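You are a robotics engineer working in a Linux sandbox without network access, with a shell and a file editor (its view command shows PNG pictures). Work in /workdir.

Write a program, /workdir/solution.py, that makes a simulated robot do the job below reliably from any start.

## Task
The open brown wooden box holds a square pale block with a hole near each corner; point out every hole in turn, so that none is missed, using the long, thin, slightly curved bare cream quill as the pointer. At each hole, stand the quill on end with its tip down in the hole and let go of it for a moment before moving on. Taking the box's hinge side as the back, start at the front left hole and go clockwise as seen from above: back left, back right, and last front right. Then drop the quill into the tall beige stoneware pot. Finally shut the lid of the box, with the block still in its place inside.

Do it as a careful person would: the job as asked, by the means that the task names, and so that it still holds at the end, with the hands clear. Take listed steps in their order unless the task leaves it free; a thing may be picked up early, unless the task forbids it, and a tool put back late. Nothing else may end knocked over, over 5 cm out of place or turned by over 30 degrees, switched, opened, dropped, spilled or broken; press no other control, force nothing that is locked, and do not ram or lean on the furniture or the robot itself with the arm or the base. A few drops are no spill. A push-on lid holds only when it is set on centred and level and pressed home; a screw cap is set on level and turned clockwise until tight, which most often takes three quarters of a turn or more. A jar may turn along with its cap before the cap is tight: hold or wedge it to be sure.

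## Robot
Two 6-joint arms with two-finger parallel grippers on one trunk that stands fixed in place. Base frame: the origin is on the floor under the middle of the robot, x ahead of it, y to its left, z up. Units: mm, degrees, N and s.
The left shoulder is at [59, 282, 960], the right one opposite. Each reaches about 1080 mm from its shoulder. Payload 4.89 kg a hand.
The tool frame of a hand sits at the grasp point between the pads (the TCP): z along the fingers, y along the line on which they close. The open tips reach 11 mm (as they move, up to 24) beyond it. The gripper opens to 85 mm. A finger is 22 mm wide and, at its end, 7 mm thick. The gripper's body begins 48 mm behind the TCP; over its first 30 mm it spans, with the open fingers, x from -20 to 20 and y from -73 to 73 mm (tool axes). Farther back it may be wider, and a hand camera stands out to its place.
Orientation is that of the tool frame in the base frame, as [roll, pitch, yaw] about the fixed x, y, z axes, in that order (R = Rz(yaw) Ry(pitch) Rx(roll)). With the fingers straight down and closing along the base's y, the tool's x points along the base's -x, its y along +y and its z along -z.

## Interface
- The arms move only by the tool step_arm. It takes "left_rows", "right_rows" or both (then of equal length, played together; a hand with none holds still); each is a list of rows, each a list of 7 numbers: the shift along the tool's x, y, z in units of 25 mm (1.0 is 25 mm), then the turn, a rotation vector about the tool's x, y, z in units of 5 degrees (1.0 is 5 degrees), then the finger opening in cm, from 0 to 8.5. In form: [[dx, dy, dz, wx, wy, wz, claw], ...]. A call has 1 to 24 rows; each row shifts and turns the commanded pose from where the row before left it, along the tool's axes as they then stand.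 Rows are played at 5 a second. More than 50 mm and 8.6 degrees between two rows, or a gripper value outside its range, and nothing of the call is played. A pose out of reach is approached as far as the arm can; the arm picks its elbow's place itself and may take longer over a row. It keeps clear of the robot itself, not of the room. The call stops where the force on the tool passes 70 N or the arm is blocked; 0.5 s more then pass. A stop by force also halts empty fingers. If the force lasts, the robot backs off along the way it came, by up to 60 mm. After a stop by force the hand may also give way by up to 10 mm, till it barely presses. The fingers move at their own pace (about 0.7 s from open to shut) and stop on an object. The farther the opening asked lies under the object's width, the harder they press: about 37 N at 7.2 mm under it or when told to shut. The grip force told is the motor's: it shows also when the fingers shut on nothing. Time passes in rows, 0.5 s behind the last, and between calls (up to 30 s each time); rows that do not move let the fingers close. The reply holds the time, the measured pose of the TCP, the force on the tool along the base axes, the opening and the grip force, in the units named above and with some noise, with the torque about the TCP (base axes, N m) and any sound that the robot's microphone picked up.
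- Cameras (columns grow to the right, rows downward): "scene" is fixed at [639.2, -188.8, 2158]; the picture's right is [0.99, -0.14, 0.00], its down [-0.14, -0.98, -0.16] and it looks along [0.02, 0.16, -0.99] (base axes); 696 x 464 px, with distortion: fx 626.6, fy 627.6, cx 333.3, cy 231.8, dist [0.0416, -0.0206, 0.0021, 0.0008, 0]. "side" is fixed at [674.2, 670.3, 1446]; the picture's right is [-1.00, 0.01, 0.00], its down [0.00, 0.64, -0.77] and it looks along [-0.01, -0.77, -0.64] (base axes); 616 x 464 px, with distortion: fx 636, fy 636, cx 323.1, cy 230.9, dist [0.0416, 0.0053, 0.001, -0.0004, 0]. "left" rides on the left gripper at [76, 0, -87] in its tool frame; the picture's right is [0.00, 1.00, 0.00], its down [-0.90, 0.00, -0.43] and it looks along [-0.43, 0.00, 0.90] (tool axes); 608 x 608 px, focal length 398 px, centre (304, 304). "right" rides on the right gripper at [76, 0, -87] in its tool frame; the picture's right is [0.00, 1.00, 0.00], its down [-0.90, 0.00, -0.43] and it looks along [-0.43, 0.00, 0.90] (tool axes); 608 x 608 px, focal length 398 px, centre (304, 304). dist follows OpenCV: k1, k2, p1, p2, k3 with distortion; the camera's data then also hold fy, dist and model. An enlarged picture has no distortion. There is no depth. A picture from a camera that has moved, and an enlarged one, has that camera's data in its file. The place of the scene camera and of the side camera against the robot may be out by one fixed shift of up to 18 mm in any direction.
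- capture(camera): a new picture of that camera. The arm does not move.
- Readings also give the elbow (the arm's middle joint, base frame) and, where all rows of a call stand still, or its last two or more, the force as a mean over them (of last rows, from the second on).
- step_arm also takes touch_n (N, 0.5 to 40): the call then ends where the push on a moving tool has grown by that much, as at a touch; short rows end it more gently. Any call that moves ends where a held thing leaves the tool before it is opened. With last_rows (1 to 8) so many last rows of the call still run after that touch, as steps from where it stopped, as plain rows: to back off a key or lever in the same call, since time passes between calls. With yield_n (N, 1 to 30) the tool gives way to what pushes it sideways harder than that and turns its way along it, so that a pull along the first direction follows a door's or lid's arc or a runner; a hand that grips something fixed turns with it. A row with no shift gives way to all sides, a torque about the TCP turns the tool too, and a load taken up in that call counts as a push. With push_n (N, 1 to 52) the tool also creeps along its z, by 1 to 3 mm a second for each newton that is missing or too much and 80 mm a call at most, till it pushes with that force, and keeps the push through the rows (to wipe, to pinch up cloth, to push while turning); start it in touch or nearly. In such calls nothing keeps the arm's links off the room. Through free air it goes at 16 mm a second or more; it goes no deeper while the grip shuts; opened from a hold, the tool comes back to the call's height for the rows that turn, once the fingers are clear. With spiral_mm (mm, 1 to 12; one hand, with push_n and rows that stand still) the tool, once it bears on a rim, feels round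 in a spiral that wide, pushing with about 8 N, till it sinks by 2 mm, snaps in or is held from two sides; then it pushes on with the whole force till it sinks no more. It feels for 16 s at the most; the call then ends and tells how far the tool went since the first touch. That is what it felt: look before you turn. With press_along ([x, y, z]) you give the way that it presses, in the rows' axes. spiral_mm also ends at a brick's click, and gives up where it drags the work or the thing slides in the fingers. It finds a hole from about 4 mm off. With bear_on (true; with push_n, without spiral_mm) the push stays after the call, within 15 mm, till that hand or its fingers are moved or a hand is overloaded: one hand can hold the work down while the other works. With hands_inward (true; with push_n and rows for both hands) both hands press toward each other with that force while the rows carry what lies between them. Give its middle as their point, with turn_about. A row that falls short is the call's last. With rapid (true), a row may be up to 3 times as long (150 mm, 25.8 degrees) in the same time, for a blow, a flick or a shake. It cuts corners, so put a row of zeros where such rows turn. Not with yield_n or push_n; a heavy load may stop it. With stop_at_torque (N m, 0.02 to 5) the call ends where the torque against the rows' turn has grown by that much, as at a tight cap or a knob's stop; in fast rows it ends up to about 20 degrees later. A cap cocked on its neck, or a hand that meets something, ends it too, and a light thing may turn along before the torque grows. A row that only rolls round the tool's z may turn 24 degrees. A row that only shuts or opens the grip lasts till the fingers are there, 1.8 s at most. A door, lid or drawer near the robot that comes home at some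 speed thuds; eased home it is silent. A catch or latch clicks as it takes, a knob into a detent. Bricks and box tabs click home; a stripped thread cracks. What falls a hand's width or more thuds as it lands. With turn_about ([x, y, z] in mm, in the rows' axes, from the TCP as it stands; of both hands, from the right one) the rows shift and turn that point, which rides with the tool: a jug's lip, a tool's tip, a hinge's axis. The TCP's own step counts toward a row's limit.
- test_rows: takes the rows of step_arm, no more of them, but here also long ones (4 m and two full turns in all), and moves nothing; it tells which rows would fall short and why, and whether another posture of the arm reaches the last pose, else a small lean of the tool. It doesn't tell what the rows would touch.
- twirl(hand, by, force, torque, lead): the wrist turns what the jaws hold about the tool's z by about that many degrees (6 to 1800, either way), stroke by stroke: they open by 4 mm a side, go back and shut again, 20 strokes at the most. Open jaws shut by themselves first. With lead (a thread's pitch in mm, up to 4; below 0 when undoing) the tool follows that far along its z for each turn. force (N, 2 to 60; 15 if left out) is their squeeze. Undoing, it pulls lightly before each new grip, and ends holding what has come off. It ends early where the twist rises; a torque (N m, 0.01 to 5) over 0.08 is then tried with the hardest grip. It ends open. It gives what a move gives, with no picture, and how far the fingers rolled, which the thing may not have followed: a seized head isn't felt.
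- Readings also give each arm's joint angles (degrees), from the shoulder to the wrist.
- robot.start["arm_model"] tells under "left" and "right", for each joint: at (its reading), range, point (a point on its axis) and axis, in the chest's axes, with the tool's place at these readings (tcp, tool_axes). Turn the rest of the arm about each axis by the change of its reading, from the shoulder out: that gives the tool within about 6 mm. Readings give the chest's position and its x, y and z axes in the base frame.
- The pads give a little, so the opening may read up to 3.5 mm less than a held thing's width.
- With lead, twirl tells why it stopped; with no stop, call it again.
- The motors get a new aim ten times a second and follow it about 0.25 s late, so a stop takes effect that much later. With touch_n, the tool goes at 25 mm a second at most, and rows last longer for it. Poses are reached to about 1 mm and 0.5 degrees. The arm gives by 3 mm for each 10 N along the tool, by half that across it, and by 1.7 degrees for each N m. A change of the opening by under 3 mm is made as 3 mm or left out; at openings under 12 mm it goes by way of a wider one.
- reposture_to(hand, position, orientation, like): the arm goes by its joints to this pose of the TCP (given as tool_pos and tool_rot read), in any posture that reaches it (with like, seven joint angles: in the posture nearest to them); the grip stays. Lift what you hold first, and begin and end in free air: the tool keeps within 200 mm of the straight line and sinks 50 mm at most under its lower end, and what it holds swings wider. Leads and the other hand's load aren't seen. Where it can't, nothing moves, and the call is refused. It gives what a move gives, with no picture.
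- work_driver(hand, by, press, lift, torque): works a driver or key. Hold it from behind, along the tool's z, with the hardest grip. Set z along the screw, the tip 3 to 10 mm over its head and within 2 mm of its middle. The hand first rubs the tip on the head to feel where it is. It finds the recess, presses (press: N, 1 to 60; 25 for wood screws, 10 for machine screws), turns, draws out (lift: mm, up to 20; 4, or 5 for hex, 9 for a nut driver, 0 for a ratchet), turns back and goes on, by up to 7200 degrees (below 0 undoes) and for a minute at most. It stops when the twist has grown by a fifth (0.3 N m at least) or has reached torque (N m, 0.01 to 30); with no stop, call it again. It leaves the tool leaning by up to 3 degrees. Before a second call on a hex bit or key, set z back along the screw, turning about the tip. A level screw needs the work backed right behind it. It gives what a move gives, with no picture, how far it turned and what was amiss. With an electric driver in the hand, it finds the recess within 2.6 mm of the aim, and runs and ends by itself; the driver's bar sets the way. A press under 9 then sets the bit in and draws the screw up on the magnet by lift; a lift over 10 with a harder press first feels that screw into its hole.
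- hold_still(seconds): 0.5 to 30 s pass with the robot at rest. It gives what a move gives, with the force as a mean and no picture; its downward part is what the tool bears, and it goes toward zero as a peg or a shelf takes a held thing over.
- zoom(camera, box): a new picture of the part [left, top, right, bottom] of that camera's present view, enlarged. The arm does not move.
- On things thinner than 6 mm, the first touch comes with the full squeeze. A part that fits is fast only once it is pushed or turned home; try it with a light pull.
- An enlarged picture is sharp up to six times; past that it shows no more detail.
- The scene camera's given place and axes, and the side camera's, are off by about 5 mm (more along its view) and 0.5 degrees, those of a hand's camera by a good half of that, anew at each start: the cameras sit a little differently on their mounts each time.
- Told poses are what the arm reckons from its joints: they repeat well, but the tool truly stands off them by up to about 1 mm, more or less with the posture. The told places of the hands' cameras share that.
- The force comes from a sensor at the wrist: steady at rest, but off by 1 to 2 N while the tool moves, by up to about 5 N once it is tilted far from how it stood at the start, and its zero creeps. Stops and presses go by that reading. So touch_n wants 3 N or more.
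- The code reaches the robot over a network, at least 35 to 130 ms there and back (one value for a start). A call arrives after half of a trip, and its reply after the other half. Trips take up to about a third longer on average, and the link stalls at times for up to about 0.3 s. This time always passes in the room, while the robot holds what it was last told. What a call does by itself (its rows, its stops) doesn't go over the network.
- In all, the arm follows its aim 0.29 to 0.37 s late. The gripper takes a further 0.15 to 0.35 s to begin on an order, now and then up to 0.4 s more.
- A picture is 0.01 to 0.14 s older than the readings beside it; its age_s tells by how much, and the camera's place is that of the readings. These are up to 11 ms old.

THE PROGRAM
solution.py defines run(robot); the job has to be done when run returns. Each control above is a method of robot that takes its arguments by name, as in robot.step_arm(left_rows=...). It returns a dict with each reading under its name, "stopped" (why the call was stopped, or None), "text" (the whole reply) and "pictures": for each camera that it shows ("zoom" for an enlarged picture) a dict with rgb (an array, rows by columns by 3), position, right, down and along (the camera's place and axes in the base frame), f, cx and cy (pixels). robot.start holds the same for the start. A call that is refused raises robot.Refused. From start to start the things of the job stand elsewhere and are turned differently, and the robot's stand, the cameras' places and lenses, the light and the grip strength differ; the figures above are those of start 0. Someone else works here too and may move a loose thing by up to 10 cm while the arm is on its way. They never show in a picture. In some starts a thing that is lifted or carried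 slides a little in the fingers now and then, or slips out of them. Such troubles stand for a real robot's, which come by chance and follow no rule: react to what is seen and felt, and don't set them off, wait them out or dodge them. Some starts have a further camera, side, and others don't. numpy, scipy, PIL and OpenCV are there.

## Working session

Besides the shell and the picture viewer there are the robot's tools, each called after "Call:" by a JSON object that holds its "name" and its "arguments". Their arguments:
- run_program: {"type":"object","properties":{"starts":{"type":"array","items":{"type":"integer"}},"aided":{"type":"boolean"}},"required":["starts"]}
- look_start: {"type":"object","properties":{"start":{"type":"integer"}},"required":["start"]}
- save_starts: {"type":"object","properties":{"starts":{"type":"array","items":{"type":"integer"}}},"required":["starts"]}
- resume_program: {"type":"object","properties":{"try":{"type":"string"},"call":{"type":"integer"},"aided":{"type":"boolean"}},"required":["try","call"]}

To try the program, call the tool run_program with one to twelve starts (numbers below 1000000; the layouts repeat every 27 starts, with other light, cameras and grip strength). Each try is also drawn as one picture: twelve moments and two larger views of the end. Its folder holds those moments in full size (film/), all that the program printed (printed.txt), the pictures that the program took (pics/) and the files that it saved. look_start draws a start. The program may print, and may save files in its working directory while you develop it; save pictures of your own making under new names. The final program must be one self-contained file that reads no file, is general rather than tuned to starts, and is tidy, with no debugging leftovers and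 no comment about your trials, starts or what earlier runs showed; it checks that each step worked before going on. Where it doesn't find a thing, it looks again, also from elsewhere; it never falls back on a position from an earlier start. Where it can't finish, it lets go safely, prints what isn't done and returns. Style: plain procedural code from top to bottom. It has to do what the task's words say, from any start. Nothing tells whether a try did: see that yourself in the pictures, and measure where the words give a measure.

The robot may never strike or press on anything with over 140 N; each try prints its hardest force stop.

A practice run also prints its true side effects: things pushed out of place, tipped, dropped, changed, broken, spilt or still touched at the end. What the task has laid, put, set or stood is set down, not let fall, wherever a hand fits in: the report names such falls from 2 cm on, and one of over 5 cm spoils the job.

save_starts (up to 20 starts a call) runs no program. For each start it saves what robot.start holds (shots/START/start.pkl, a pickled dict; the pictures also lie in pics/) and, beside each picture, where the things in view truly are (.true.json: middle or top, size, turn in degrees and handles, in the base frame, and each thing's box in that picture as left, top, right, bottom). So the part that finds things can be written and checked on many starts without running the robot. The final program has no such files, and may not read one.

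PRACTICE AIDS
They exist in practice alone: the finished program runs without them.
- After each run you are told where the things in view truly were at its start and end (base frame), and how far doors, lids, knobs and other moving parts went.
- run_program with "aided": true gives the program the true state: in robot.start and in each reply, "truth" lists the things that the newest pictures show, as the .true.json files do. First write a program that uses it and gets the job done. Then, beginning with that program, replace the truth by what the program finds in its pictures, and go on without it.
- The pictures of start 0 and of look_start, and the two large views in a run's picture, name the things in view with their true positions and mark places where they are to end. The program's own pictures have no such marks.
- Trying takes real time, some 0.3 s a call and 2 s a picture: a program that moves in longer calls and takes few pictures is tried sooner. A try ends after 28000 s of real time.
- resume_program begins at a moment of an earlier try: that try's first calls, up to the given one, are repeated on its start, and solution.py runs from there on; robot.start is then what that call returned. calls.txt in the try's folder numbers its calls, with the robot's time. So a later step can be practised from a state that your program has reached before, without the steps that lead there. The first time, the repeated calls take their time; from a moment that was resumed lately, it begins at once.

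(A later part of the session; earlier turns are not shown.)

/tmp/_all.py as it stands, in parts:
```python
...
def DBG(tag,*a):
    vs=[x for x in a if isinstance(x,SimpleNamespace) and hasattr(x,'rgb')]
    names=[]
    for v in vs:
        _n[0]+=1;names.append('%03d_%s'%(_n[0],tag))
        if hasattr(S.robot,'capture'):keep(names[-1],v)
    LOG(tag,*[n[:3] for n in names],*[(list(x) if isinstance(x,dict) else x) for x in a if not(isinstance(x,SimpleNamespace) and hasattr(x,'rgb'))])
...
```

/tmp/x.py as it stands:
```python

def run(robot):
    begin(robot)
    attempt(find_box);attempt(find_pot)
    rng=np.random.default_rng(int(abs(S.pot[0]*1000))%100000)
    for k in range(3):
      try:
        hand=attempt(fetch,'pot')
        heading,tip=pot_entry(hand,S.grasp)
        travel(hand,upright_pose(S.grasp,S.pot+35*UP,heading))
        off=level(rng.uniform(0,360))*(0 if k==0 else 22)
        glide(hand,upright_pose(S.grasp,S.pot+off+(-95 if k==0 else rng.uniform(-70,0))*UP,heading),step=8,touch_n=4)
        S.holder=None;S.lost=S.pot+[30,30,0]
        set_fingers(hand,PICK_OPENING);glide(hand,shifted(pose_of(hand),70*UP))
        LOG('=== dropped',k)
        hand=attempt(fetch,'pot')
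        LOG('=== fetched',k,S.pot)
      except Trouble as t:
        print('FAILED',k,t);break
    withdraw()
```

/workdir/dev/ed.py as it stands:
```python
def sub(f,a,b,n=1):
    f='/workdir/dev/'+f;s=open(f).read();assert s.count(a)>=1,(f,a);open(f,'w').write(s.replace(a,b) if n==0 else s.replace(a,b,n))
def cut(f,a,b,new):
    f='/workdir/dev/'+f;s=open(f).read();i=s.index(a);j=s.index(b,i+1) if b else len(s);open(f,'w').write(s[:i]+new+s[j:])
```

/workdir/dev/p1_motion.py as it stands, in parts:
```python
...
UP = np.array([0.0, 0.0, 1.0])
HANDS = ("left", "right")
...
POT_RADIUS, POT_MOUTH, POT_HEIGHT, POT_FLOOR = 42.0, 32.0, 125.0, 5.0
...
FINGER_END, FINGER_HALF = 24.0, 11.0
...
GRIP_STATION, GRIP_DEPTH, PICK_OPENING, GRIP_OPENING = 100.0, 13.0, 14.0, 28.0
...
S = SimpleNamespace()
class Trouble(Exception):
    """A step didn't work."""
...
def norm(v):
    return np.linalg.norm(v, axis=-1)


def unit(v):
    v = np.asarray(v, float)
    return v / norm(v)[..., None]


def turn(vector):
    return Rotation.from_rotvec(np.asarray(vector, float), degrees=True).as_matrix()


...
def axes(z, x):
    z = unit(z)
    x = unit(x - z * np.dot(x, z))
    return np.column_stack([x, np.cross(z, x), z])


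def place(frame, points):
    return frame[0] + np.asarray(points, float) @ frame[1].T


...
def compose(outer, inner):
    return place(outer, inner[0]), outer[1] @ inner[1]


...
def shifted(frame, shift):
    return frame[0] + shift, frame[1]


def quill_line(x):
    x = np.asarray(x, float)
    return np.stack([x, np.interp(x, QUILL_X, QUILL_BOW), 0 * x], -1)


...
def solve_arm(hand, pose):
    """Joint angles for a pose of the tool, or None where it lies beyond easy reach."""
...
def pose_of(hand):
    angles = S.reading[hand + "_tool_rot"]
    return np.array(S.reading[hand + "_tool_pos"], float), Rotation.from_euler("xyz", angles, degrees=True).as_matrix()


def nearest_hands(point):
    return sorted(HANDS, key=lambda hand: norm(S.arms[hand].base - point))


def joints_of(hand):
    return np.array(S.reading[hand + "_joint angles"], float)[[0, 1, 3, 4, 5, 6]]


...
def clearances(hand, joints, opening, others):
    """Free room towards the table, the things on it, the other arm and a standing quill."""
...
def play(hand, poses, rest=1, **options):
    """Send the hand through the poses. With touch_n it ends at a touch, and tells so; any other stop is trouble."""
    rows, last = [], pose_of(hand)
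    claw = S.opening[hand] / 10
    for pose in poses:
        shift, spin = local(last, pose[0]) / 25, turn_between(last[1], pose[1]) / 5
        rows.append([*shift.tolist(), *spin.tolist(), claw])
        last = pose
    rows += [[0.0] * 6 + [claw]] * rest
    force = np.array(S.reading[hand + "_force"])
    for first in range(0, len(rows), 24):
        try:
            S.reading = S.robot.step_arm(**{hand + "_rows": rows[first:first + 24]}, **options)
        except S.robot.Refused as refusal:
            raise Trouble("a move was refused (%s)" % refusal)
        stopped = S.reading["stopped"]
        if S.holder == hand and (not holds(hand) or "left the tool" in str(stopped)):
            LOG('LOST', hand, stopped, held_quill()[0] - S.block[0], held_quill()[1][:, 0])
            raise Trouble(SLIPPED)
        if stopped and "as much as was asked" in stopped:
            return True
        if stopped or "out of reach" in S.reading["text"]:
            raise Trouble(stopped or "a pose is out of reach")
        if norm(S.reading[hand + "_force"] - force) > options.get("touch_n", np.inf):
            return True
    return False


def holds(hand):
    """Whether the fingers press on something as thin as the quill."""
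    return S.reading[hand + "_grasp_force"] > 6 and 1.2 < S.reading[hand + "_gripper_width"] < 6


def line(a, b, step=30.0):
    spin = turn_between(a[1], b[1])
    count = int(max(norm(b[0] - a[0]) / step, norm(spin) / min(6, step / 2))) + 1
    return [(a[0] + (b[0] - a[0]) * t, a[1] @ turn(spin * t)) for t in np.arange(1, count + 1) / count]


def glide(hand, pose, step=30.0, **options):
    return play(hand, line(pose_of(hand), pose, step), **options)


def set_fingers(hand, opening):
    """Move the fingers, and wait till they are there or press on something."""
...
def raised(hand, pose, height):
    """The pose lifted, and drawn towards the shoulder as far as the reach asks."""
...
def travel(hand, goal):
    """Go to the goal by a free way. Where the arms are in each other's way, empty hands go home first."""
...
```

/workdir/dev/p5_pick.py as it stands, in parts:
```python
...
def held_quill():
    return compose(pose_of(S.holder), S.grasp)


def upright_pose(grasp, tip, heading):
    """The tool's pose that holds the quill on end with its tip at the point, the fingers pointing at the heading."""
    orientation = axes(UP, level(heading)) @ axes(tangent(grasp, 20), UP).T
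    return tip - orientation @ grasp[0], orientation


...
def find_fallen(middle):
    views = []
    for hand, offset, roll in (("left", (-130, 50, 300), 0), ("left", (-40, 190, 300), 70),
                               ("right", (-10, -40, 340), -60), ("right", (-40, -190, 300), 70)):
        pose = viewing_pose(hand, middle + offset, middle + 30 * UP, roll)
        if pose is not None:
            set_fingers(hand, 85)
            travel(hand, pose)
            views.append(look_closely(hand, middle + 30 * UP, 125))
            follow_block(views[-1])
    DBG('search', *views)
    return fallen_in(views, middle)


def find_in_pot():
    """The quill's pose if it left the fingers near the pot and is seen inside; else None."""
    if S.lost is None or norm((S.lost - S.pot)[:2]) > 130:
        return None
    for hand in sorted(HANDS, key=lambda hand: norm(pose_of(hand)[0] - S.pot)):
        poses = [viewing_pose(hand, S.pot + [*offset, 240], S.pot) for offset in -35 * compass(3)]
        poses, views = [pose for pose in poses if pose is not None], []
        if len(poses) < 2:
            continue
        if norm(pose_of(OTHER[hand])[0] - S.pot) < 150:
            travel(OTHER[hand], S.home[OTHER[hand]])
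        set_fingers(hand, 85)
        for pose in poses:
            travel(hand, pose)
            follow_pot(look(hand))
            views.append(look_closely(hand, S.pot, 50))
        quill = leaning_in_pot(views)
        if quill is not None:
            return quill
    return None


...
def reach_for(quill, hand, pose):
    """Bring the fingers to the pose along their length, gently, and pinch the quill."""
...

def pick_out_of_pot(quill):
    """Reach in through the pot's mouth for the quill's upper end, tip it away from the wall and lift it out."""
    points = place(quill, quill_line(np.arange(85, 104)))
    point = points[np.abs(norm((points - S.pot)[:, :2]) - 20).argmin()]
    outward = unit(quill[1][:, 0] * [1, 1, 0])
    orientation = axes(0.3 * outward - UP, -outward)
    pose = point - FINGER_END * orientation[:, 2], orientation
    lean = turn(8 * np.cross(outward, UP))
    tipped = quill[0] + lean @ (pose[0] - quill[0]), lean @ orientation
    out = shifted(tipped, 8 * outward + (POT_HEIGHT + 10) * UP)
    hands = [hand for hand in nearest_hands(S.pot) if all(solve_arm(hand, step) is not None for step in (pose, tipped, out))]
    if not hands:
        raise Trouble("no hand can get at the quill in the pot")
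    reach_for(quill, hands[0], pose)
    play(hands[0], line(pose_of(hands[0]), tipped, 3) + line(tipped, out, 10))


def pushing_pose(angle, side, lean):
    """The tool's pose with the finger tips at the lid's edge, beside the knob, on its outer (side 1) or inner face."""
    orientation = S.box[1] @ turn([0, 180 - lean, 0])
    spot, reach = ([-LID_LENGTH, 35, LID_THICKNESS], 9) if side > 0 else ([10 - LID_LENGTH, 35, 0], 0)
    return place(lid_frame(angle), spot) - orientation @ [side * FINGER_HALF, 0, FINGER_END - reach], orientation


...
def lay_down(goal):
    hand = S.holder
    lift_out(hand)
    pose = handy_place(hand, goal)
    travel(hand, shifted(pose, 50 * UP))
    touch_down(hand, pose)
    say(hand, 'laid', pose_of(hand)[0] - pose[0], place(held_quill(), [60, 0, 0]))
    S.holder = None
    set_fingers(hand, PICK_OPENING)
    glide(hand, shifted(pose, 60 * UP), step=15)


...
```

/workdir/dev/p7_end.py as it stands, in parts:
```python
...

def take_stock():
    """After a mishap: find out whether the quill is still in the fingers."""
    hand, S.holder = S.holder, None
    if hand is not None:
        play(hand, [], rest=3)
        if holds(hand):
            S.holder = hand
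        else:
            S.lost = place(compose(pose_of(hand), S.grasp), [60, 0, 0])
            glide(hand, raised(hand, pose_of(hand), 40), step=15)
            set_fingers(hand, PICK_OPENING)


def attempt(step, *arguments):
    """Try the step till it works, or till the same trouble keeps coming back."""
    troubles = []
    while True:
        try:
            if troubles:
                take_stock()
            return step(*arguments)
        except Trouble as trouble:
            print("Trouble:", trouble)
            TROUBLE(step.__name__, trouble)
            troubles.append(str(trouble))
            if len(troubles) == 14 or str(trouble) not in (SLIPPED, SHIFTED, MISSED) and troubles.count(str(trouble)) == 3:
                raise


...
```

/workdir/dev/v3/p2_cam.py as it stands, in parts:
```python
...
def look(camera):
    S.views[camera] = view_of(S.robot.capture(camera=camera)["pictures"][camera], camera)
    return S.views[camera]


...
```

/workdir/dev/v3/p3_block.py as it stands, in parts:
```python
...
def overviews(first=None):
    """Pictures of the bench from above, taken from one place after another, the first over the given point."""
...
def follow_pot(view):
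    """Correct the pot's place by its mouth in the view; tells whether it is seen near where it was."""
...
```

Call:
{"name": "run_program", "arguments": {"starts": [4001,4002,4003,4005,4007,4009]}}

```text
start 4001: the program ran to its end; ended at 464 s after 257 calls; force stops 0; side effects: none; picture: runs/061_start4001/film.png
truly, at the start (base frame, mm): curved long quill middle [682.0, 106.0, 762.0], turned 26.0 degrees; first jig hole top [761.0, 269.0, 771.0], turned -90.0 degrees; third jig hole top [799.0, 269.0, 771.0], turned -90.0 degrees; fourth jig hole top [799.0, 231.0, 771.0], turned -90.0 degrees; second jig hole top [761.0, 231.0, 771.0], turned -90.0 degrees; stoneware feather pot middle [775.0, -81.0, 822.0], turned -115.0 degrees; chair box lid middle [832.0, 250.0, 882.0], turned to 92.1 degrees (shut 0.0, open 105.0)
truly, at the end (base frame, mm): curved long quill middle [777.0, -85.0, 814.0], turned -160.0 degrees; first jig hole top [761.0, 269.0, 771.0], turned -90.0 degrees; third jig hole top [799.0, 269.0, 771.0], turned -90.0 degrees; fourth jig hole top [799.0, 231.0, 771.0], turned -90.0 degrees; second jig hole top [761.0, 231.0, 771.0], turned -90.0 degrees; stoneware feather pot middle [776.0, -81.0, 822.0], turned -114.0 degrees; chair box lid middle [832.0, 250.0, 882.0], turned to 92.1 degrees (shut 0.0, open 105.0)
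truly, parts that move: chair box lid turns from 0 (shut) to 105 (open) degrees: 92.1 at the start, 92.1 to 92.1 on the way, 92.1 at the end
Trouble: the quill has left the fingers
Trouble: no hand can get at the quill in the pot
Trouble: no hand can get at the quill in the pot
Trouble: no hand can get at the quill in the pot
FAILED 2 no hand can get at the quill in the pot

start 4002: the program ran to its end; ended at 313 s after 186 calls; force stops 0; side effects: none; picture: runs/061_start4002/film.png
truly, at the start (base frame, mm): curved long quill middle [723.0, -129.0, 762.0], turned -98.0 degrees; first jig hole top [861.0, 219.0, 771.0], turned -90.0 degrees; third jig hole top [899.0, 219.0, 771.0], turned -90.0 degrees; fourth jig hole top [899.0, 181.0, 771.0], turned -90.0 degrees; second jig hole top [861.0, 181.0, 771.0], turned -90.0 degrees; stoneware feather pot middle [917.0, -386.0, 822.0], turned -125.0 degrees; chair box lid middle [932.0, 200.0, 882.0], turned to 92.1 degrees (shut 0.0, open 105.0)
truly, at the end (base frame, mm): curved long quill middle [910.0, -388.0, 818.0], turned 142.0 degrees; first jig hole top [861.0, 219.0, 771.0], turned -90.0 degrees; third jig hole top [899.0, 219.0, 771.0], turned -90.0 degrees; fourth jig hole top [899.0, 181.0, 771.0], turned -90.0 degrees; second jig hole top [861.0, 181.0, 771.0], turned -90.0 degrees; stoneware feather pot middle [917.0, -386.0, 822.0], turned -126.0 degrees; chair box lid middle [932.0, 200.0, 882.0], turned to 92.1 degrees (shut 0.0, open 105.0)
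truly, parts that move: chair box lid turns from 0 (shut) to 105 (open) degrees: 92.1 at the start, 92.1 to 92.1 on the way, 92.1 at the end
Trouble: no hand can get at the quill in the pot
Trouble: no hand can get at the quill in the pot
Trouble: no hand can get at the quill in the pot
FAILED 1 no hand can get at the quill in the pot

start 4003: the program ran to its end; ended at 797 s after 412 calls; force stops 0; side effects: feather pot was pushed out of place; feather pot is still touched; picture: runs/061_start4003/film.png
truly, at the start (base frame, mm): curved long quill middle [702.0, -178.0, 762.0], turned -136.0 degrees; first jig hole top [811.0, 219.0, 771.0], turned -90.0 degrees; third jig hole top [849.0, 219.0, 771.0], turned -90.0 degrees; fourth jig hole top [849.0, 181.0, 771.0], turned -90.0 degrees; second jig hole top [811.0, 181.0, 771.0], turned -90.0 degrees; stoneware feather pot middle [749.0, -331.0, 822.0], turned -178.0 degrees; chair box lid middle [882.0, 200.0, 882.0], turned to 92.1 degrees (shut 0.0, open 105.0)
truly, at the end (base frame, mm): curved long quill middle [468.0, -488.0, 1071.0], turned -12.0 degrees; first jig hole top [811.0, 219.0, 771.0], turned -90.0 degrees; third jig hole top [849.0, 219.0, 771.0], turned -90.0 degrees; fourth jig hole top [849.0, 181.0, 771.0], turned -90.0 degrees; second jig hole top [811.0, 181.0, 771.0], turned -90.0 degrees; stoneware feather pot middle [469.0, -480.0, 1079.0], turned -155.0 degrees; chair box lid middle [882.0, 200.0, 882.0], turned to 92.1 degrees (shut 0.0, open 105.0)
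truly, parts that move: chair box lid turns from 0 (shut) to 105 (open) degrees: 92.1 at the start, 92.1 to 92.1 on the way, 92.1 at the end; vice jaw slides from 0 (shut) to 12 (open) mm: 0 at the start, 0 to 0 on the way, 0 at the end
Trouble: stopped in row 4 (right hand): the held thing left the tool; the commanded pose is now the measured one
Trouble: the quill isn't found
Trouble: the quill isn't found
Trouble: the quill isn't found
FAILED 2 the quill isn't found

start 4005: the program ran to its end; ended at 812 s after 509 calls; force stops 0; side effects: quill upright curved on the floor; picture: runs/061_start4005/film.png
truly, at the start (base frame, mm): curved long quill middle [744.0, -121.0, 762.0], turned -159.0 degrees; first jig hole top [761.0, 219.0, 771.0], turned -90.0 degrees; third jig hole top [799.0, 219.0, 771.0], turned -90.0 degrees; fourth jig hole top [799.0, 181.0, 771.0], turned -90.0 degrees; second jig hole top [761.0, 181.0, 771.0], turned -90.0 degrees; stoneware feather pot middle [663.0, -214.0, 822.0], turned 79.0 degrees; chair box lid middle [832.0, 200.0, 882.0], turned to 92.1 degrees (shut 0.0, open 105.0); wooden chair box middle [780.0, 200.0, 795.0], turned -90.0 degrees; four-hole leg jig middle [780.0, 200.0, 774.0], turned -90.0 degrees
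truly, at the end (base frame, mm): curved long quill middle [250.0, -474.0, 4.0], turned -161.0 degrees; first jig hole top [761.0, 219.0, 771.0], turned -90.0 degrees; third jig hole top [799.0, 219.0, 771.0], turned -90.0 degrees; fourth jig hole top [799.0, 181.0, 771.0], turned -90.0 degrees; second jig hole top [761.0, 181.0, 771.0], turned -90.0 degrees; stoneware feather pot middle [663.0, -214.0, 822.0], turned 78.0 degrees; chair box lid middle [832.0, 200.0, 882.0], turned to 92.1 degrees (shut 0.0, open 105.0)
truly, parts that move: chair box lid turns from 0 (shut) to 105 (open) degrees: 92.1 at the start, 92.1 to 92.1 on the way, 92.1 at the end
Trouble: the quill has left the fingers
Trouble: the quill has left the fingers
Trouble: the quill has left the fingers
Trouble: the quill isn't found
Trouble: the quill isn't found
Trouble: the quill isn't found
FAILED 1 the quill isn't found

start 4007: the program ran to its end; ended at 937 s after 560 calls; force stops 0; side effects: feather dark was pushed out of place; quill clear thin was pushed out of place; quill rail thick was pushed out of place; feather spotted was pushed out of place; picture: runs/061_start4007/film.png
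truly, at the start (base frame, mm): curved long quill middle [680.0, -1.0, 762.0], turned -162.0 degrees; first jig hole top [761.0, 169.0, 771.0], turned -90.0 degrees; third jig hole top [799.0, 169.0, 771.0], turned -90.0 degrees; fourth jig hole top [799.0, 131.0, 771.0], turned -90.0 degrees; second jig hole top [761.0, 131.0, 771.0], turned -90.0 degrees; stoneware feather pot middle [713.0, -175.0, 822.0], turned 145.0 degrees; chair box lid middle [832.0, 150.0, 882.0], turned to 92.1 degrees (shut 0.0, open 105.0)
truly, at the end (base frame, mm): curved long quill middle [707.0, -151.0, 825.0], turned 140.0 degrees; first jig hole top [754.0, 174.0, 771.0], turned -96.0 degrees; third jig hole top [791.0, 170.0, 771.0], turned -96.0 degrees; fourth jig hole top [787.0, 132.0, 771.0], turned -96.0 degrees; second jig hole top [749.0, 136.0, 771.0], turned -96.0 degrees; stoneware feather pot middle [713.0, -175.0, 822.0], turned 142.0 degrees; chair box lid middle [833.0, 146.0, 880.0], turned to 105.0 degrees (shut 0.0, open 105.0)
truly, parts that move: chair box lid turns from 0 (shut) to 105 (open) degrees: 92.1 at the start, 92.1 to 105 on the way, 105 at the end
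Trouble: the fingers missed the quill
Trouble: the fingers missed the quill
Trouble: the quill isn't found
Trouble: the quill is no longer where it was seen
Trouble: the quill has left the fingers
Trouble: the fingers missed the quill
Trouble: the quill is no longer where it was seen
Trouble: the quill is no longer where it was seen
FAILED 1 the quill is no longer where it was seen

start 4009: the program ran to its end; ended at 556 s after 344 calls; force stops 0; side effects: none; picture: runs/061_start4009/film.png
truly, at the start (base frame, mm): curved long quill middle [778.0, 14.0, 762.0], turned -34.0 degrees; first jig hole top [861.0, 219.0, 771.0], turned -90.0 degrees; third jig hole top [899.0, 219.0, 771.0], turned -90.0 degrees; fourth jig hole top [899.0, 181.0, 771.0], turned -90.0 degrees; second jig hole top [861.0, 181.0, 771.0], turned -90.0 degrees; stoneware feather pot middle [796.0, -381.0, 822.0], turned 108.0 degrees; chair box lid middle [932.0, 200.0, 882.0], turned to 92.1 degrees (shut 0.0, open 105.0)
truly, at the end (base frame, mm): curved long quill middle [828.0, -449.0, 764.0], turned -148.0 degrees; first jig hole top [861.0, 219.0, 771.0], turned -90.0 degrees; third jig hole top [899.0, 219.0, 771.0], turned -90.0 degrees; fourth jig hole top [899.0, 181.0, 771.0], turned -90.0 degrees; second jig hole top [861.0, 181.0, 771.0], turned -90.0 degrees; stoneware feather pot middle [797.0, -380.0, 822.0], turned 107.0 degrees; chair box lid middle [932.0, 200.0, 882.0], turned to 92.1 degrees (shut 0.0, open 105.0)
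truly, parts that move: chair box lid turns from 0 (shut) to 105 (open) degrees: 92.1 at the start, 92.1 to 92.1 on the way, 92.1 at the end; vice jaw slides from 0 (shut) to 12 (open) mm: 0 at the start, 0 to 0 on the way, 0 at the end
Trouble: the quill has left the fingers
Trouble: the quill isn't found
Trouble: the quill isn't found
Trouble: the quill isn't found
FAILED 1 the quill isn't found
```

```bash
cd /workdir; for s in 4003 4005; do echo "== $s"; grep -vE '^[0-9]+ (over|ident|cal|box|block|pot|trouble|lying|search|fallen) ' runs/061_start$s/log.txt | cut -c1-165 | head -32; done
```

```text
== 4003
117 grip right (100.0, 20, 0)
135 pinched | right F [0.0, 0.4, 2.4] w 2.8 38.1
154 === dropped 0
168 inpot 029 030 031 [ 0.26 -0.39  6.  ] [ 18.78 -23.27 122.33] [(115.5, 115.5), (111.5, 115.5), (115.5, 115.5)]
183 reached [ 0.17  0.11 -2.14] | right F [-0.9, 0.2, 1.1] w 13.5 0.1
187 pinched | right F [-0.6, 0.3, -0.8] w 3.5 39.8
203 laid [ 0.08 -0.21  0.39] [ 815.23 -373.33  772.41] | right F [2.1, -0.3, 0.6] w 3.5 39.5
228 grip right (100.0, 20, 0)
248 pinched | right F [0.7, 0.0, 2.2] w 3.2 39.0
251 === fetched 0 [ 747.37 -331.13  884.65]
266 === dropped 1
279 inpot 046 047 048 [ 31.18 -19.61   6.  ] [-30.65  14.95 102.87] [(96.0, 103.5), (100.0, 104.0), (95.0, 104.5)]
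297 reached [ 2.37 -0.34  6.  ] | right F [0.5, -0.4, -0.4] w 14.0 0.0
300 pinched | right F [0.6, -0.6, -0.7] w 2.5 37.8
314 laid [0.12 0.18 1.28] [ 804.53 -272.57  764.25] | right F [-0.9, 0.0, 0.0] w 2.5 37.7
347 grip right (100.0, 20, 0)
362 pinched | right F [-2.2, 0.7, 2.5] w 2.8 38.6
364 === fetched 1 [ 747.44 -331.67  884.65]
379 === dropped 2
 [ 591.96 -280.48  884.65]] [ 747.34 -331.24  884.65]
392 inpot 062 063 064 [-32.43  17.73   6.  ] [ 29.76 -15.74 103.02] [(104.0, 104.5), (106.0, 107.0), (107.5, 107.5)]
407 reached [-1.63  0.66  4.92] | right F [-0.1, -0.2, -0.2] w 14.0 0.0
409 TROUBLE fetch stopped in row 4 (right hand): the held thing left the tool; the commanded pose is now the measured one
409 TRUTH None
436 inpot 071 072 073 [-8.96 -4.13  6.  ] [ 13.35  26.55 119.85] [(0.0, 0.0), (31.0, 50.0), (1.0, 16.5)]
460 inpot 077 078 079 [-17.1   41.36   6.01] [  9.63 -12.76 109.72] [(0.0, 0.0), (8.5, 58.5), (70.0, 99.0)]
568 TROUBLE fetch the quill isn't found
568 TRUTH None
674 TROUBLE fetch the quill isn't found
674 TRUTH None
786 TROUBLE fetch the quill isn't found
786 TRUTH None
== 4005
119 grip left (60, 0, 0)
146 pinched | left F [-0.4, -0.7, 2.9] w 4.3 7.7
159 LOST left stopped in row 21 (left hand): the held thing left the tool; the commanded pose is now the measured one [ -19.44 -377.38   29.46] [-0.28  0.96  0.  ]
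159 TROUBLE fetch the quill has left the fingers
159 TRUTH None
 [ 529.5  -141.74  884.73]] [ 662.75 -213.96  884.73]
176 inpot 036 037 038 [0. 0. 6.] [-25.89 -18.81 121.65] [(1.5, 114.0), (0.5, 115.5), (0.0, 115.5)]
195 inpot 042 043 044 [ 7.6  -4.97  6.  ] [-19.13 -21.49 121.82] [(13.5, 115.5), (2.0, 115.5), (4.5, 115.5)]
200 grip right (100.0, 20, 0)
219 pinched | right F [0.8, 0.7, 3.0] w 2.8 36.8
239 === dropped 0
252 inpot 052 053 054 [ 2.45 -4.21  6.  ] [ -3.99  30.92 120.56] [(115.5, 115.5), (115.5, 115.5), (115.5, 115.5)]
267 reached [-0.33  1.06 -2.25] | right F [0.5, 0.1, 0.9] w 13.6 0.1
270 pinched | right F [0.6, 0.6, -0.1] w 3.1 38.2
286 laid [ 0.3  -0.09  0.22] [ 722.35 -143.16  768.62] | right F [-0.9, 2.8, 2.6] w 3.1 37.9
310 grip right (100.0, 20, 0)
330 pinched | right F [1.3, 1.4, 3.8] w 3.1 37.7
332 LOST right stopped in row 8 (right hand): the held thing left the tool; the commanded pose is now the measured one [ -27.8  -395.72   46.07] [-0.53  0.85  0.  ]
332 TROUBLE fetch the quill has left the fingers
332 TRUTH None
348 inpot 068 069 070 [10.66 -6.63  6.  ] [-15.29 -21.85 122.17] [(37.0, 115.5), (2.0, 115.5), (5.0, 115.5)]
 [ 529.11 -189.2   884.73]] [ 662.61 -214.35  884.73]
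367 inpot 074 075 076 [0. 0. 6.] [-16.   -27.71 121.65] [(7.0, 113.0), (2.0, 110.5), (1.5, 115.5)]
384 grip right (100.0, 20, 0)
404 pinched | right F [-0.5, 0.1, 3.9] w 2.8 37.3
406 === fetched 0 [ 662.63 -214.24  884.73]
423 === dropped 1
436 inpot 084 085 086 [-13.21 -15.27   6.01] [ 25.72  16.74 114.91] [(115.0, 115.5), (113.5, 115.5), (115.5, 115.5)]
452 reached [ 0.71  0.66 -2.84] | right F [-0.5, 0.7, 1.2] w 13.9 0.1
455 pinched | right F [-0.3, 0.7, 1.2] w 2.8 37.4
462 LOST right stopped in row 7 (right hand): the held thing left the tool; the commanded pose is now the measured one [-128.21 -463.21  125.93] [0.51 0.44 0.74]
462 TROUBLE fetch the quill has left the fingers
```

```bash
cd /workdir; for s in 4007 4009 4001 4002; do echo "== $s"; grep -vE '^[0-9]+ (over|ident|cal|box|block|pot|trouble|lying|search|fallen) ' runs/061_start$s/log.txt | cut -c1-150 | head -26; done
```

```text
== 4007
117 grip left (100.0, 20, 0)
135 pinched | left F [0.2, -0.6, 2.6] w 3.2 26.2
153 === dropped 0
178 inpot 028 029 030 [-0.2   2.52  6.  ] [  0.77 -31.7  121.01] [(114.5, 114.5), (111.0, 112.0), (115.5, 115.5)]
202 reached [-0.55  0.2  -1.12] | right F [-0.2, 2.4, -0.3] w 14.0 0.4
206 pinched | right F [0.2, 0.5, -0.3] w 3.6 28.2
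223 laid [-0.09  0.02  0.45] [ 742.86 -248.74  771.5 ] | right F [0.3, 0.3, 2.5] w 3.6 27.7
254 grip right (100.0, 20, 0)
276 pinched | right F [-0.3, 0.1, 2.7] w 2.8 26.4
278 === fetched 0 [ 712.19 -174.76  884.54]
295 === dropped 1
308 inpot 047 048 049 [-0.46 -0.39  6.  ] [ -5.18  29.18 122.2 ] [(8.0, 42.5), (34.0, 62.5), (1.5, 57.5)]
 [ 566.27 -109.01  884.54]] [ 713.21 -175.21  884.54]
342 inpot 053 054 055 [ 0.1  34.08  6.  ] [  3.47  33.65 125.95] [(8.0, 8.0), (11.5, 25.0), (81.0, 115.5)]
402 fgrip 6.24 right [ 127.41 -195.11    6.81] [ 0.1  -0.01 -1.  ] [-0.37 -0.93 -0.03]
423 reached [ 0.29  0.23 -1.54] | right F [0.1, 0.1, 2.2] w 14.4 0.2
431 TROUBLE fetch the fingers missed the quill
431 TRUTH None
473 grip right (116, 25, 180)
508 TROUBLE fetch the fingers missed the quill
508 TRUTH None
579 TROUBLE fetch the quill isn't found
579 TRUTH None
626 grip right (4, 12, 0)
647 TROUBLE fetch the quill is no longer where it was seen
647 TRUTH None
== 4009
122 grip right (100.0, 20, 0)
144 pinched | right F [1.0, 0.3, 2.7] w 2.7 22.8
163 === dropped 0
176 inpot 029 030 031 [0.04 0.69 6.  ] [ 19.68 -22.62 122.07] [(115.0, 115.5), (115.5, 115.5), (115.5, 115.5)]
191 reached [-0.42 -0.54 -2.07] | right F [-0.3, 2.2, 2.6] w 13.6 0.0
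195 pinched | right F [-0.3, 0.7, 0.7] w 3.1 23.2
212 laid [-0.03 -0.37  0.  ] [ 864.21 -421.38  772.36] | right F [1.8, -0.2, 1.4] w 3.1 23.1
238 grip right (100.0, 20, 0)
259 pinched | right F [0.8, 0.1, 2.9] w 2.7 22.6
262 === fetched 0 [ 795.25 -381.35  884.73]
276 === dropped 1
289 inpot 048 049 050 [17.55 29.27  6.  ] [-23.52 -32.67 100.22] [(103.5, 104.0), (101.0, 104.0), (100.0, 102.5)]
305 reached [1.36 2.3  8.71] | right F [0.7, -0.1, 1.7] w 13.6 0.0
309 pinched | right F [0.9, 0.0, 0.8] w 2.7 22.6
311 LOST right stopped in row 9 (right hand): the held thing left the tool; the commanded pose is now the measured one [ -70.59 -556.16    1.09] [-0.2
311 TROUBLE fetch the quill has left the fingers
311 TRUTH None
329 inpot 057 058 059 [18.47 18.36  6.01] [-18.63 -33.13 107.86] [(100.5, 100.5), (90.0, 100.5), (79.0, 101.0)]
345 reached [ 1.07  2.33 10.09] | right F [0.1, 0.7, 0.9] w 13.9 0.2
349 pinched | right F [0.6, 0.1, 0.7] w 2.7 22.7
365 laid [ 0.05  0.49 -1.31] [ 823.13 -451.27  760.81] | right F [1.2, 0.0, 1.7] w 2.4 22.2
430 TROUBLE fetch the quill isn't found
430 TRUTH None
492 TROUBLE fetch the quill isn't found
492 TRUTH None
546 TROUBLE fetch the quill isn't found
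== 4001
104 grip left (100.0, 15, 0)
122 pinched | left F [-1.7, 0.2, 2.8] w 2.9 25.8
139 === dropped 0
 [614.03 -86.61 884.41]] [774.42 -80.42 884.41]
 [613.13 -38.76 884.41]] [774.29 -80.8  884.41]
158 inpot 027 028 029 [-0.83  5.53  6.  ] [  6.48 -29.84 120.44] [(112.5, 115.5), (115.5, 115.5), (109.5, 115.5)]
180 reached [ 0.64 -0.48 -0.31] | right F [-0.7, 0.6, 3.7] w 13.7 0.1
184 pinched | right F [0.8, -0.6, 3.3] w 4.0 26.4
198 laid [-0.31 -0.18  0.45] [ 716.28 -151.87  772.26] | right F [-1.4, 1.6, 2.0] w 4.0 26.5
211 grip right (100.0, 20, 0)
226 pinched | right F [-0.3, 1.0, 3.9] w 3.2 25.7
228 LOST right stopped in row 8 (right hand): the held thing left the tool; the commanded pose is now the measured one [ -95.68 -355.55   46.66] [ 0.5
228 TROUBLE fetch the quill has left the fingers
228 TRUTH None
 [617.92 -86.66 884.41]] [775.17 -81.03 884.41]
249 inpot 042 043 044 [0. 0. 6.] [ 21.41  23.78 121.65] [(0.0, 115.5), (0.0, 115.5), (5.5, 113.0)]
 [613.47 -39.26 884.41]] [774.91 -81.01 884.41]
273 inpot 048 049 050 [0. 0. 6.] [  9.89 -30.43 121.65] [(0.0, 115.5), (0.0, 111.0), (0.0, 115.5)]
287 grip right (100.0, 20, 0)
306 pinched | right F [0.5, 0.1, 3.5] w 3.2 25.9
308 === fetched 0 [775.04 -80.97 884.41]
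320 === dropped 1
333 inpot 058 059 060 [ 6.21 25.37  6.01] [-12.59 -31.74 109.86] [(79.5, 111.5), (111.0, 111.0), (79.0, 112.0)]
348 reached [-0.45 -1.13 -2.28] | right F [1.2, 0.2, 2.0] w 13.7 0.1
352 pinched | right F [-0.5, 0.5, 1.4] w 3.6 25.8
366 laid [-0.6   0.38  0.75] [ 711.09 -141.81  767.87] | right F [-0.9, 2.0, 2.0] w 3.2 25.6
== 4002
128 grip right (100.0, 20, 0)
146 pinched | right F [-0.6, -0.8, 3.2] w 2.8 19.9
164 === dropped 0
176 inpot 034 035 036 [-3.13  5.45  6.  ] [ 18.91 -21.81 120.77] [(106.0, 115.5), (103.0, 115.5), (113.5, 115.5)]
191 reached [-0.35 -0.17 -0.2 ] | right F [0.1, 0.5, 1.1] w 14.0 0.0
195 pinched | right F [-0.3, 0.5, 0.3] w 3.2 20.3
210 laid [ 0.07 -0.22  0.97] [ 833.26 -423.56  771.75] | right F [-0.3, -0.7, 1.4] w 3.2 20.7
236 grip right (100.0, 20, 0)
254 pinched | right F [0.4, -0.2, 2.8] w 2.8 19.6
257 === fetched 0 [ 915.99 -386.28  884.17]
268 === dropped 1
280 inpot 052 053 054 [ 16.47 -19.58   6.01] [-29.95  15.9  110.83] [(106.5, 110.5), (106.5, 111.0), (109.0, 111.0)]
280 TROUBLE fetch no hand can get at the quill in the pot
280 TRUTH None
291 inpot 061 062 063 [ 16.54 -19.53   6.01] [-29.78  15.66 110.97] [(107.0, 111.0), (106.0, 111.5), (110.0, 111.5)]
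291 TROUBLE fetch no hand can get at the quill in the pot
291 TRUTH None
302 inpot 070 071 072 [ 15.96 -19.54   6.01] [-30.73  16.21 110.62] [(106.0, 109.0), (106.5, 109.5), (108.5, 110.0)]
302 TROUBLE fetch no hand can get at the quill in the pot
302 TRUTH None
```

```bash
cd /workdir; grep -n "S\.lost" dev/p*.py | cut -c1-170
```

```text
dev/p2_cam.py:152:    S.lost, S.misses = None, 0                      # where the quill was when it got away; grips missed in a row
dev/p5_pick.py:105:    by_box = S.lost is None or norm((S.lost - S.block[0])[:2]) < 120
dev/p5_pick.py:106:    middle = S.block[0] if by_box else np.array([*S.lost[:2], S.block[0][2]])
dev/p5_pick.py:107:    in_box = S.lost is not None and np.all(np.abs(local(S.box, S.lost)[:2]) < BOX_HALF + 10)
dev/p5_pick.py:109:    for count, view in enumerate(overviews(S.lost) if quill is None else ()):
dev/p5_pick.py:111:        if quill is None and count == 2 and S.lost is not None and not in_box:
dev/p5_pick.py:136:    if S.lost is None or norm((S.lost - S.pot)[:2]) > 130:
dev/p5_pick.py:202:    S.holder, S.grasp, S.standing, S.lost, S.misses = hand, grasp, None, None, 0
dev/p5_pick.py:445:    S.standing, S.lost = None, place(quill, [60, 0, 0])
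dev/p5_pick.py:446:    in_pot = norm((S.lost - S.pot)[:2]) < POT_MOUTH and quill[0][2] < S.pot[2] - 50
dev/p5_pick.py:452:    elif np.abs(local(S.block, S.lost)).max() < BLOCK_HALF:
dev/p6_holes.py:112:        S.standing, S.lost = None, hole
dev/p7_end.py:41:    S.holder, S.lost = None, tip
dev/p7_end.py:136:            S.lost = place(compose(pose_of(hand), S.grasp), [60, 0, 0])
```

```bash
cd /workdir; cat > /tmp/e.py <<'E'
exec(open('/workdir/dev/ed.py').read())
sub('p2_cam.py','''    S.lost, S.misses = None, 0                      # where the quill was when it got away; grips missed in a row
''','''    S.lost = S.laid = None                          # where the quill was when it got away, and where it was last laid
    S.misses = 0                                    # grips missed in a row
''')
sub('p5_pick.py','enumerate(overviews(S.lost) if quill is None else ())','enumerate(overviews(S.laid if S.lost is None else S.lost) if quill is None else ())')
sub('p5_pick.py','''    S.holder = None
    set_fingers(hand, PICK_OPENING)
    glide(hand, shifted(pose, 60 * UP), step=15)
''','''    S.holder, S.laid = None, place(held_quill(), [60, 0, 0])
    set_fingers(hand, PICK_OPENING)
    glide(hand, shifted(pose, 60 * UP), step=15)
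''')
sub('p3_block.py','''            travel(hand, pose)
            DBG('over', look(hand))
''','''            travel(hand, pose)
            set_fingers(hand, 85)
            DBG('over', look(hand))
''')
sub('p5_pick.py','''            follow_pot(look(hand))
''','')
sub('p1_motion.py','''        if stopped and "as much as was asked" in stopped:
            return True
''','''        if "left the tool" in str(stopped) and not poses:
            return False
        if "as much as was asked" in str(stopped):
            return True
''')
cut('p5_pick.py','def pick_out_of_pot','def pushing_pose','''def pick_out_of_pot(quill):
    """Reach in through the pot's mouth for the quill's upper end, tip it away from the wall and lift it out."""
    points = place(quill, quill_line(np.arange(85, 104)))
    point = points[np.abs(norm((points - S.pot)[:, :2]) - 20).argmin()]
    point[2] = max(point[2], S.pot[2] - 35)
    outward = unit(quill[1][:, 0] * [1, 1, 0])
    lean = turn(8 * np.cross(outward, UP))
    for slope, flip, hand in itertools.product((0.3, 0.15), (-1, 1), nearest_hands(S.pot)):
        orientation = axes(slope * outward - UP, flip * outward)
        pose = point - FINGER_END * orientation[:, 2], orientation
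        tipped = quill[0] + lean @ (pose[0] - quill[0]), lean @ orientation
        out = shifted(tipped, 8 * outward + POT_HEIGHT * UP)
        if all(solve_arm(hand, step) is not None for step in (pose, tipped, out)):
            reach_for(quill, hand, pose)
            play(hand, line(pose_of(hand), tipped, 3) + line(tipped, out, 10))
            return
    raise Trouble("no hand can get at the quill in the pot")


''')
cut('p7_end.py','def take_stock','def attempt','''def take_stock():
    """After a mishap: find out whether the quill is still in the fingers, and draw empty hands out of tight places."""
    hand, S.holder = S.holder, None
    if hand is not None:
        play(hand, [], rest=3)
        if holds(hand):
            S.holder = hand
        else:
            S.lost = place(compose(pose_of(hand), S.grasp), [60, 0, 0])
            glide(hand, raised(hand, pose_of(hand), 40), step=15)
            set_fingers(hand, PICK_OPENING)
    for hand in HANDS:
        if hand != S.holder and clearances(hand, joints_of(hand), S.opening[hand], None)[1] < 0:
            set_fingers(hand, max(S.opening[hand], PICK_OPENING))
            glide(hand, shifted(pose_of(hand), -50 * pose_of(hand)[1][:, 2]), step=8)


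''')
E
python3 /tmp/e.py; python3 - <<'E'
s=open('/tmp/x.py').read()
s=s.replace("range(3)","range(1,4)").replace("(0 if k==0 else 22)","rng.uniform(8,20)").replace("rng.uniform(-70,0)","rng.uniform(-60,20)").replace("S.lost=S.pot+[30,30,0]","S.lost=S.pot+[30,30,0];S.laid=None")
s=s.replace("glide(hand,upright_pose(S.grasp,S.pot+off+(-95 if k==0 else rng.uniform(-60,20))*UP,heading),step=8,touch_n=4)","""p=upright_pose(S.grasp,S.pot+off+rng.uniform(-40,10)*UP,heading);t=place(p,S.grasp[0]);R=turn(0.8*np.cross(off,UP))
        p=(t+R@(p[0]-t),R@p[1]) if solve_arm(hand,(t+R@(p[0]-t),R@p[1])) is not None else p
        glide(hand,p,step=8,touch_n=4)""")
open('/tmp/x.py','w').write(s)
E
bash dev/mk.sh /tmp/x.py
```

```text
(no output)
```

Call:
{"name": "run_program", "arguments": {"starts": [4001,4002,4003,4009,4011]}}

```text
start 4001: the program ran to its end; ended at 868 s after 486 calls; force stops 0; side effects: none; picture: runs/062_start4001/film.png
truly, at the start (base frame, mm): curved long quill middle [682.0, 106.0, 762.0], turned 26.0 degrees; first jig hole top [761.0, 269.0, 771.0], turned -90.0 degrees; third jig hole top [799.0, 269.0, 771.0], turned -90.0 degrees; fourth jig hole top [799.0, 231.0, 771.0], turned -90.0 degrees; second jig hole top [761.0, 231.0, 771.0], turned -90.0 degrees; stoneware feather pot middle [775.0, -81.0, 822.0], turned -115.0 degrees; chair box lid middle [832.0, 250.0, 882.0], turned to 92.1 degrees (shut 0.0, open 105.0)
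truly, at the end (base frame, mm): curved long quill middle [763.0, -66.0, 823.0], turned 152.0 degrees; first jig hole top [761.0, 269.0, 771.0], turned -90.0 degrees; third jig hole top [799.0, 269.0, 771.0], turned -90.0 degrees; fourth jig hole top [799.0, 231.0, 771.0], turned -90.0 degrees; second jig hole top [761.0, 231.0, 771.0], turned -90.0 degrees; stoneware feather pot middle [771.0, -82.0, 822.0], turned -123.0 degrees; chair box lid middle [832.0, 250.0, 882.0], turned to 92.1 degrees (shut 0.0, open 105.0)
truly, parts that move: chair box lid turns from 0 (shut) to 105 (open) degrees: 92.1 at the start, 92.1 to 92.1 on the way, 92.1 at the end
Trouble: the quill is no longer where it was seen
Trouble: the fingers missed the quill
Trouble: the fingers missed the quill
Trouble: the fingers missed the quill
Trouble: the fingers missed the quill
Trouble: the fingers missed the quill
Trouble: the fingers missed the quill
Trouble: the fingers missed the quill
Trouble: the fingers missed the quill
Trouble: the fingers missed the quill
Trouble: the fingers missed the quill
Trouble: the fingers missed the quill
Trouble: the fingers missed the quill
Trouble: the fingers missed the quill
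Trouble: the fingers missed the quill
Trouble: the fingers missed the quill
FAILED 2 the fingers missed the quill

start 4002: the program ran to its end; ended at 338 s after 210 calls; force stops 0; side effects: quill upright curved is still touched; picture: runs/062_start4002/film.png
truly, at the start (base frame, mm): curved long quill middle [723.0, -129.0, 762.0], turned -98.0 degrees; first jig hole top [861.0, 219.0, 771.0], turned -90.0 degrees; third jig hole top [899.0, 219.0, 771.0], turned -90.0 degrees; fourth jig hole top [899.0, 181.0, 771.0], turned -90.0 degrees; second jig hole top [861.0, 181.0, 771.0], turned -90.0 degrees; stoneware feather pot middle [917.0, -386.0, 822.0], turned -125.0 degrees; chair box lid middle [932.0, 200.0, 882.0], turned to 92.1 degrees (shut 0.0, open 105.0)
truly, at the end (base frame, mm): curved long quill middle [458.0, -483.0, 1085.0], turned -1.0 degrees; first jig hole top [861.0, 219.0, 771.0], turned -90.0 degrees; third jig hole top [899.0, 219.0, 771.0], turned -90.0 degrees; fourth jig hole top [899.0, 181.0, 771.0], turned -90.0 degrees; second jig hole top [861.0, 181.0, 771.0], turned -90.0 degrees; stoneware feather pot middle [918.0, -384.0, 822.0], turned -128.0 degrees; chair box lid middle [932.0, 200.0, 882.0], turned to 92.1 degrees (shut 0.0, open 105.0)
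truly, parts that move: chair box lid turns from 0 (shut) to 105 (open) degrees: 92.1 at the start, 92.1 to 92.1 on the way, 92.1 at the end
Trouble: the quill has left the fingers
Trouble: there is no free place to lay the quill
Trouble: there is no free place to lay the quill
Trouble: there is no free place to lay the quill
FAILED 2 there is no free place to lay the quill
Trouble: there is no free place to lay the quill
Trouble: there is no free place to lay the quill
Trouble: there is no free place to lay the quill
The hands couldn't be cleared (there is no free place to lay the quill).

start 4003: the program ran to its end; ended at 605 s after 370 calls; force stops 0; side effects: none; picture: runs/062_start4003/film.png
truly, at the start (base frame, mm): curved long quill middle [702.0, -178.0, 762.0], turned -136.0 degrees; first jig hole top [811.0, 219.0, 771.0], turned -90.0 degrees; third jig hole top [849.0, 219.0, 771.0], turned -90.0 degrees; fourth jig hole top [849.0, 181.0, 771.0], turned -90.0 degrees; second jig hole top [811.0, 181.0, 771.0], turned -90.0 degrees; stoneware feather pot middle [749.0, -331.0, 822.0], turned -178.0 degrees; chair box lid middle [882.0, 200.0, 882.0], turned to 92.1 degrees (shut 0.0, open 105.0)
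truly, at the end (base frame, mm): curved long quill middle [750.0, -351.0, 823.0], turned -116.0 degrees; first jig hole top [811.0, 219.0, 771.0], turned -90.0 degrees; third jig hole top [849.0, 219.0, 771.0], turned -90.0 degrees; fourth jig hole top [849.0, 181.0, 771.0], turned -90.0 degrees; second jig hole top [811.0, 181.0, 771.0], turned -90.0 degrees; stoneware feather pot middle [749.0, -333.0, 822.0], turned -175.0 degrees; chair box lid middle [882.0, 200.0, 882.0], turned to 92.1 degrees (shut 0.0, open 105.0)
truly, parts that move: chair box lid turns from 0 (shut) to 105 (open) degrees: 92.1 at the start, 92.1 to 92.1 on the way, 92.1 at the end
Trouble: the fingers missed the quill
Trouble: the fingers missed the quill
Trouble: the fingers missed the quill
Trouble: the fingers missed the quill
Trouble: the fingers missed the quill
Trouble: the fingers missed the quill
Trouble: the fingers missed the quill
Trouble: the fingers missed the quill
Trouble: the fingers missed the quill
Trouble: the fingers missed the quill
Trouble: the fingers missed the quill
Trouble: the fingers missed the quill
Trouble: the fingers missed the quill
Trouble: the fingers missed the quill
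FAILED 1 the fingers missed the quill

start 4009: the program ran to its end; ended at 222 s after 138 calls; force stops 0; side effects: quill upright curved is still touched; picture: runs/062_start4009/film.png
truly, at the start (base frame, mm): curved long quill middle [778.0, 14.0, 762.0], turned -34.0 degrees; first jig hole top [861.0, 219.0, 771.0], turned -90.0 degrees; third jig hole top [899.0, 219.0, 771.0], turned -90.0 degrees; fourth jig hole top [899.0, 181.0, 771.0], turned -90.0 degrees; second jig hole top [861.0, 181.0, 771.0], turned -90.0 degrees; stoneware feather pot middle [796.0, -381.0, 822.0], turned 108.0 degrees; chair box lid middle [932.0, 200.0, 882.0], turned to 92.1 degrees (shut 0.0, open 105.0)
truly, at the end (base frame, mm): curved long quill middle [459.0, -479.0, 1084.0], turned -3.0 degrees; first jig hole top [861.0, 219.0, 771.0], turned -90.0 degrees; third jig hole top [899.0, 219.0, 771.0], turned -90.0 degrees; fourth jig hole top [899.0, 181.0, 771.0], turned -90.0 degrees; second jig hole top [861.0, 181.0, 771.0], turned -90.0 degrees; stoneware feather pot middle [797.0, -384.0, 822.0], turned 104.0 degrees; chair box lid middle [932.0, 200.0, 882.0], turned to 92.1 degrees (shut 0.0, open 105.0)
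truly, parts that move: chair box lid turns from 0 (shut) to 105 (open) degrees: 92.1 at the start, 92.1 to 92.1 on the way, 92.1 at the end
Trouble: there is no free place to lay the quill
Trouble: there is no free place to lay the quill
Trouble: there is no free place to lay the quill
FAILED 1 there is no free place to lay the quill
Trouble: there is no free place to lay the quill
Trouble: there is no free place to lay the quill
Trouble: there is no free place to lay the quill
The hands couldn't be cleared (there is no free place to lay the quill).

start 4011: the program ran to its end; ended at 667 s after 396 calls; force stops 0; side effects: none; picture: runs/062_start4011/film.png
truly, at the start (base frame, mm): curved long quill middle [712.0, 139.0, 762.0], turned 29.0 degrees; first jig hole top [811.0, 169.0, 771.0], turned -90.0 degrees; third jig hole top [849.0, 169.0, 771.0], turned -90.0 degrees; fourth jig hole top [849.0, 131.0, 771.0], turned -90.0 degrees; second jig hole top [811.0, 131.0, 771.0], turned -90.0 degrees; stoneware feather pot middle [785.0, -69.0, 822.0], turned -116.0 degrees; chair box lid middle [882.0, 150.0, 882.0], turned to 92.1 degrees (shut 0.0, open 105.0)
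truly, at the end (base frame, mm): curved long quill middle [796.0, -85.0, 823.0], turned -85.0 degrees; first jig hole top [811.0, 169.0, 771.0], turned -90.0 degrees; third jig hole top [849.0, 169.0, 771.0], turned -90.0 degrees; fourth jig hole top [849.0, 131.0, 771.0], turned -90.0 degrees; second jig hole top [811.0, 131.0, 771.0], turned -90.0 degrees; stoneware feather pot middle [785.0, -69.0, 822.0], turned -116.0 degrees; chair box lid middle [882.0, 150.0, 882.0], turned to 92.1 degrees (shut 0.0, open 105.0)
truly, parts that move: chair box lid turns from 0 (shut) to 105 (open) degrees: 92.1 at the start, 92.1 to 92.1 on the way, 92.1 at the end
Trouble: the fingers missed the quill
Trouble: the fingers missed the quill
Trouble: the fingers missed the quill
Trouble: the fingers missed the quill
Trouble: the fingers missed the quill
Trouble: the fingers missed the quill
Trouble: the fingers missed the quill
Trouble: the fingers missed the quill
Trouble: the fingers missed the quill
Trouble: the fingers missed the quill
Trouble: the fingers missed the quill
Trouble: the fingers missed the quill
Trouble: the fingers missed the quill
Trouble: the fingers missed the quill
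FAILED 1 the fingers missed the quill
```

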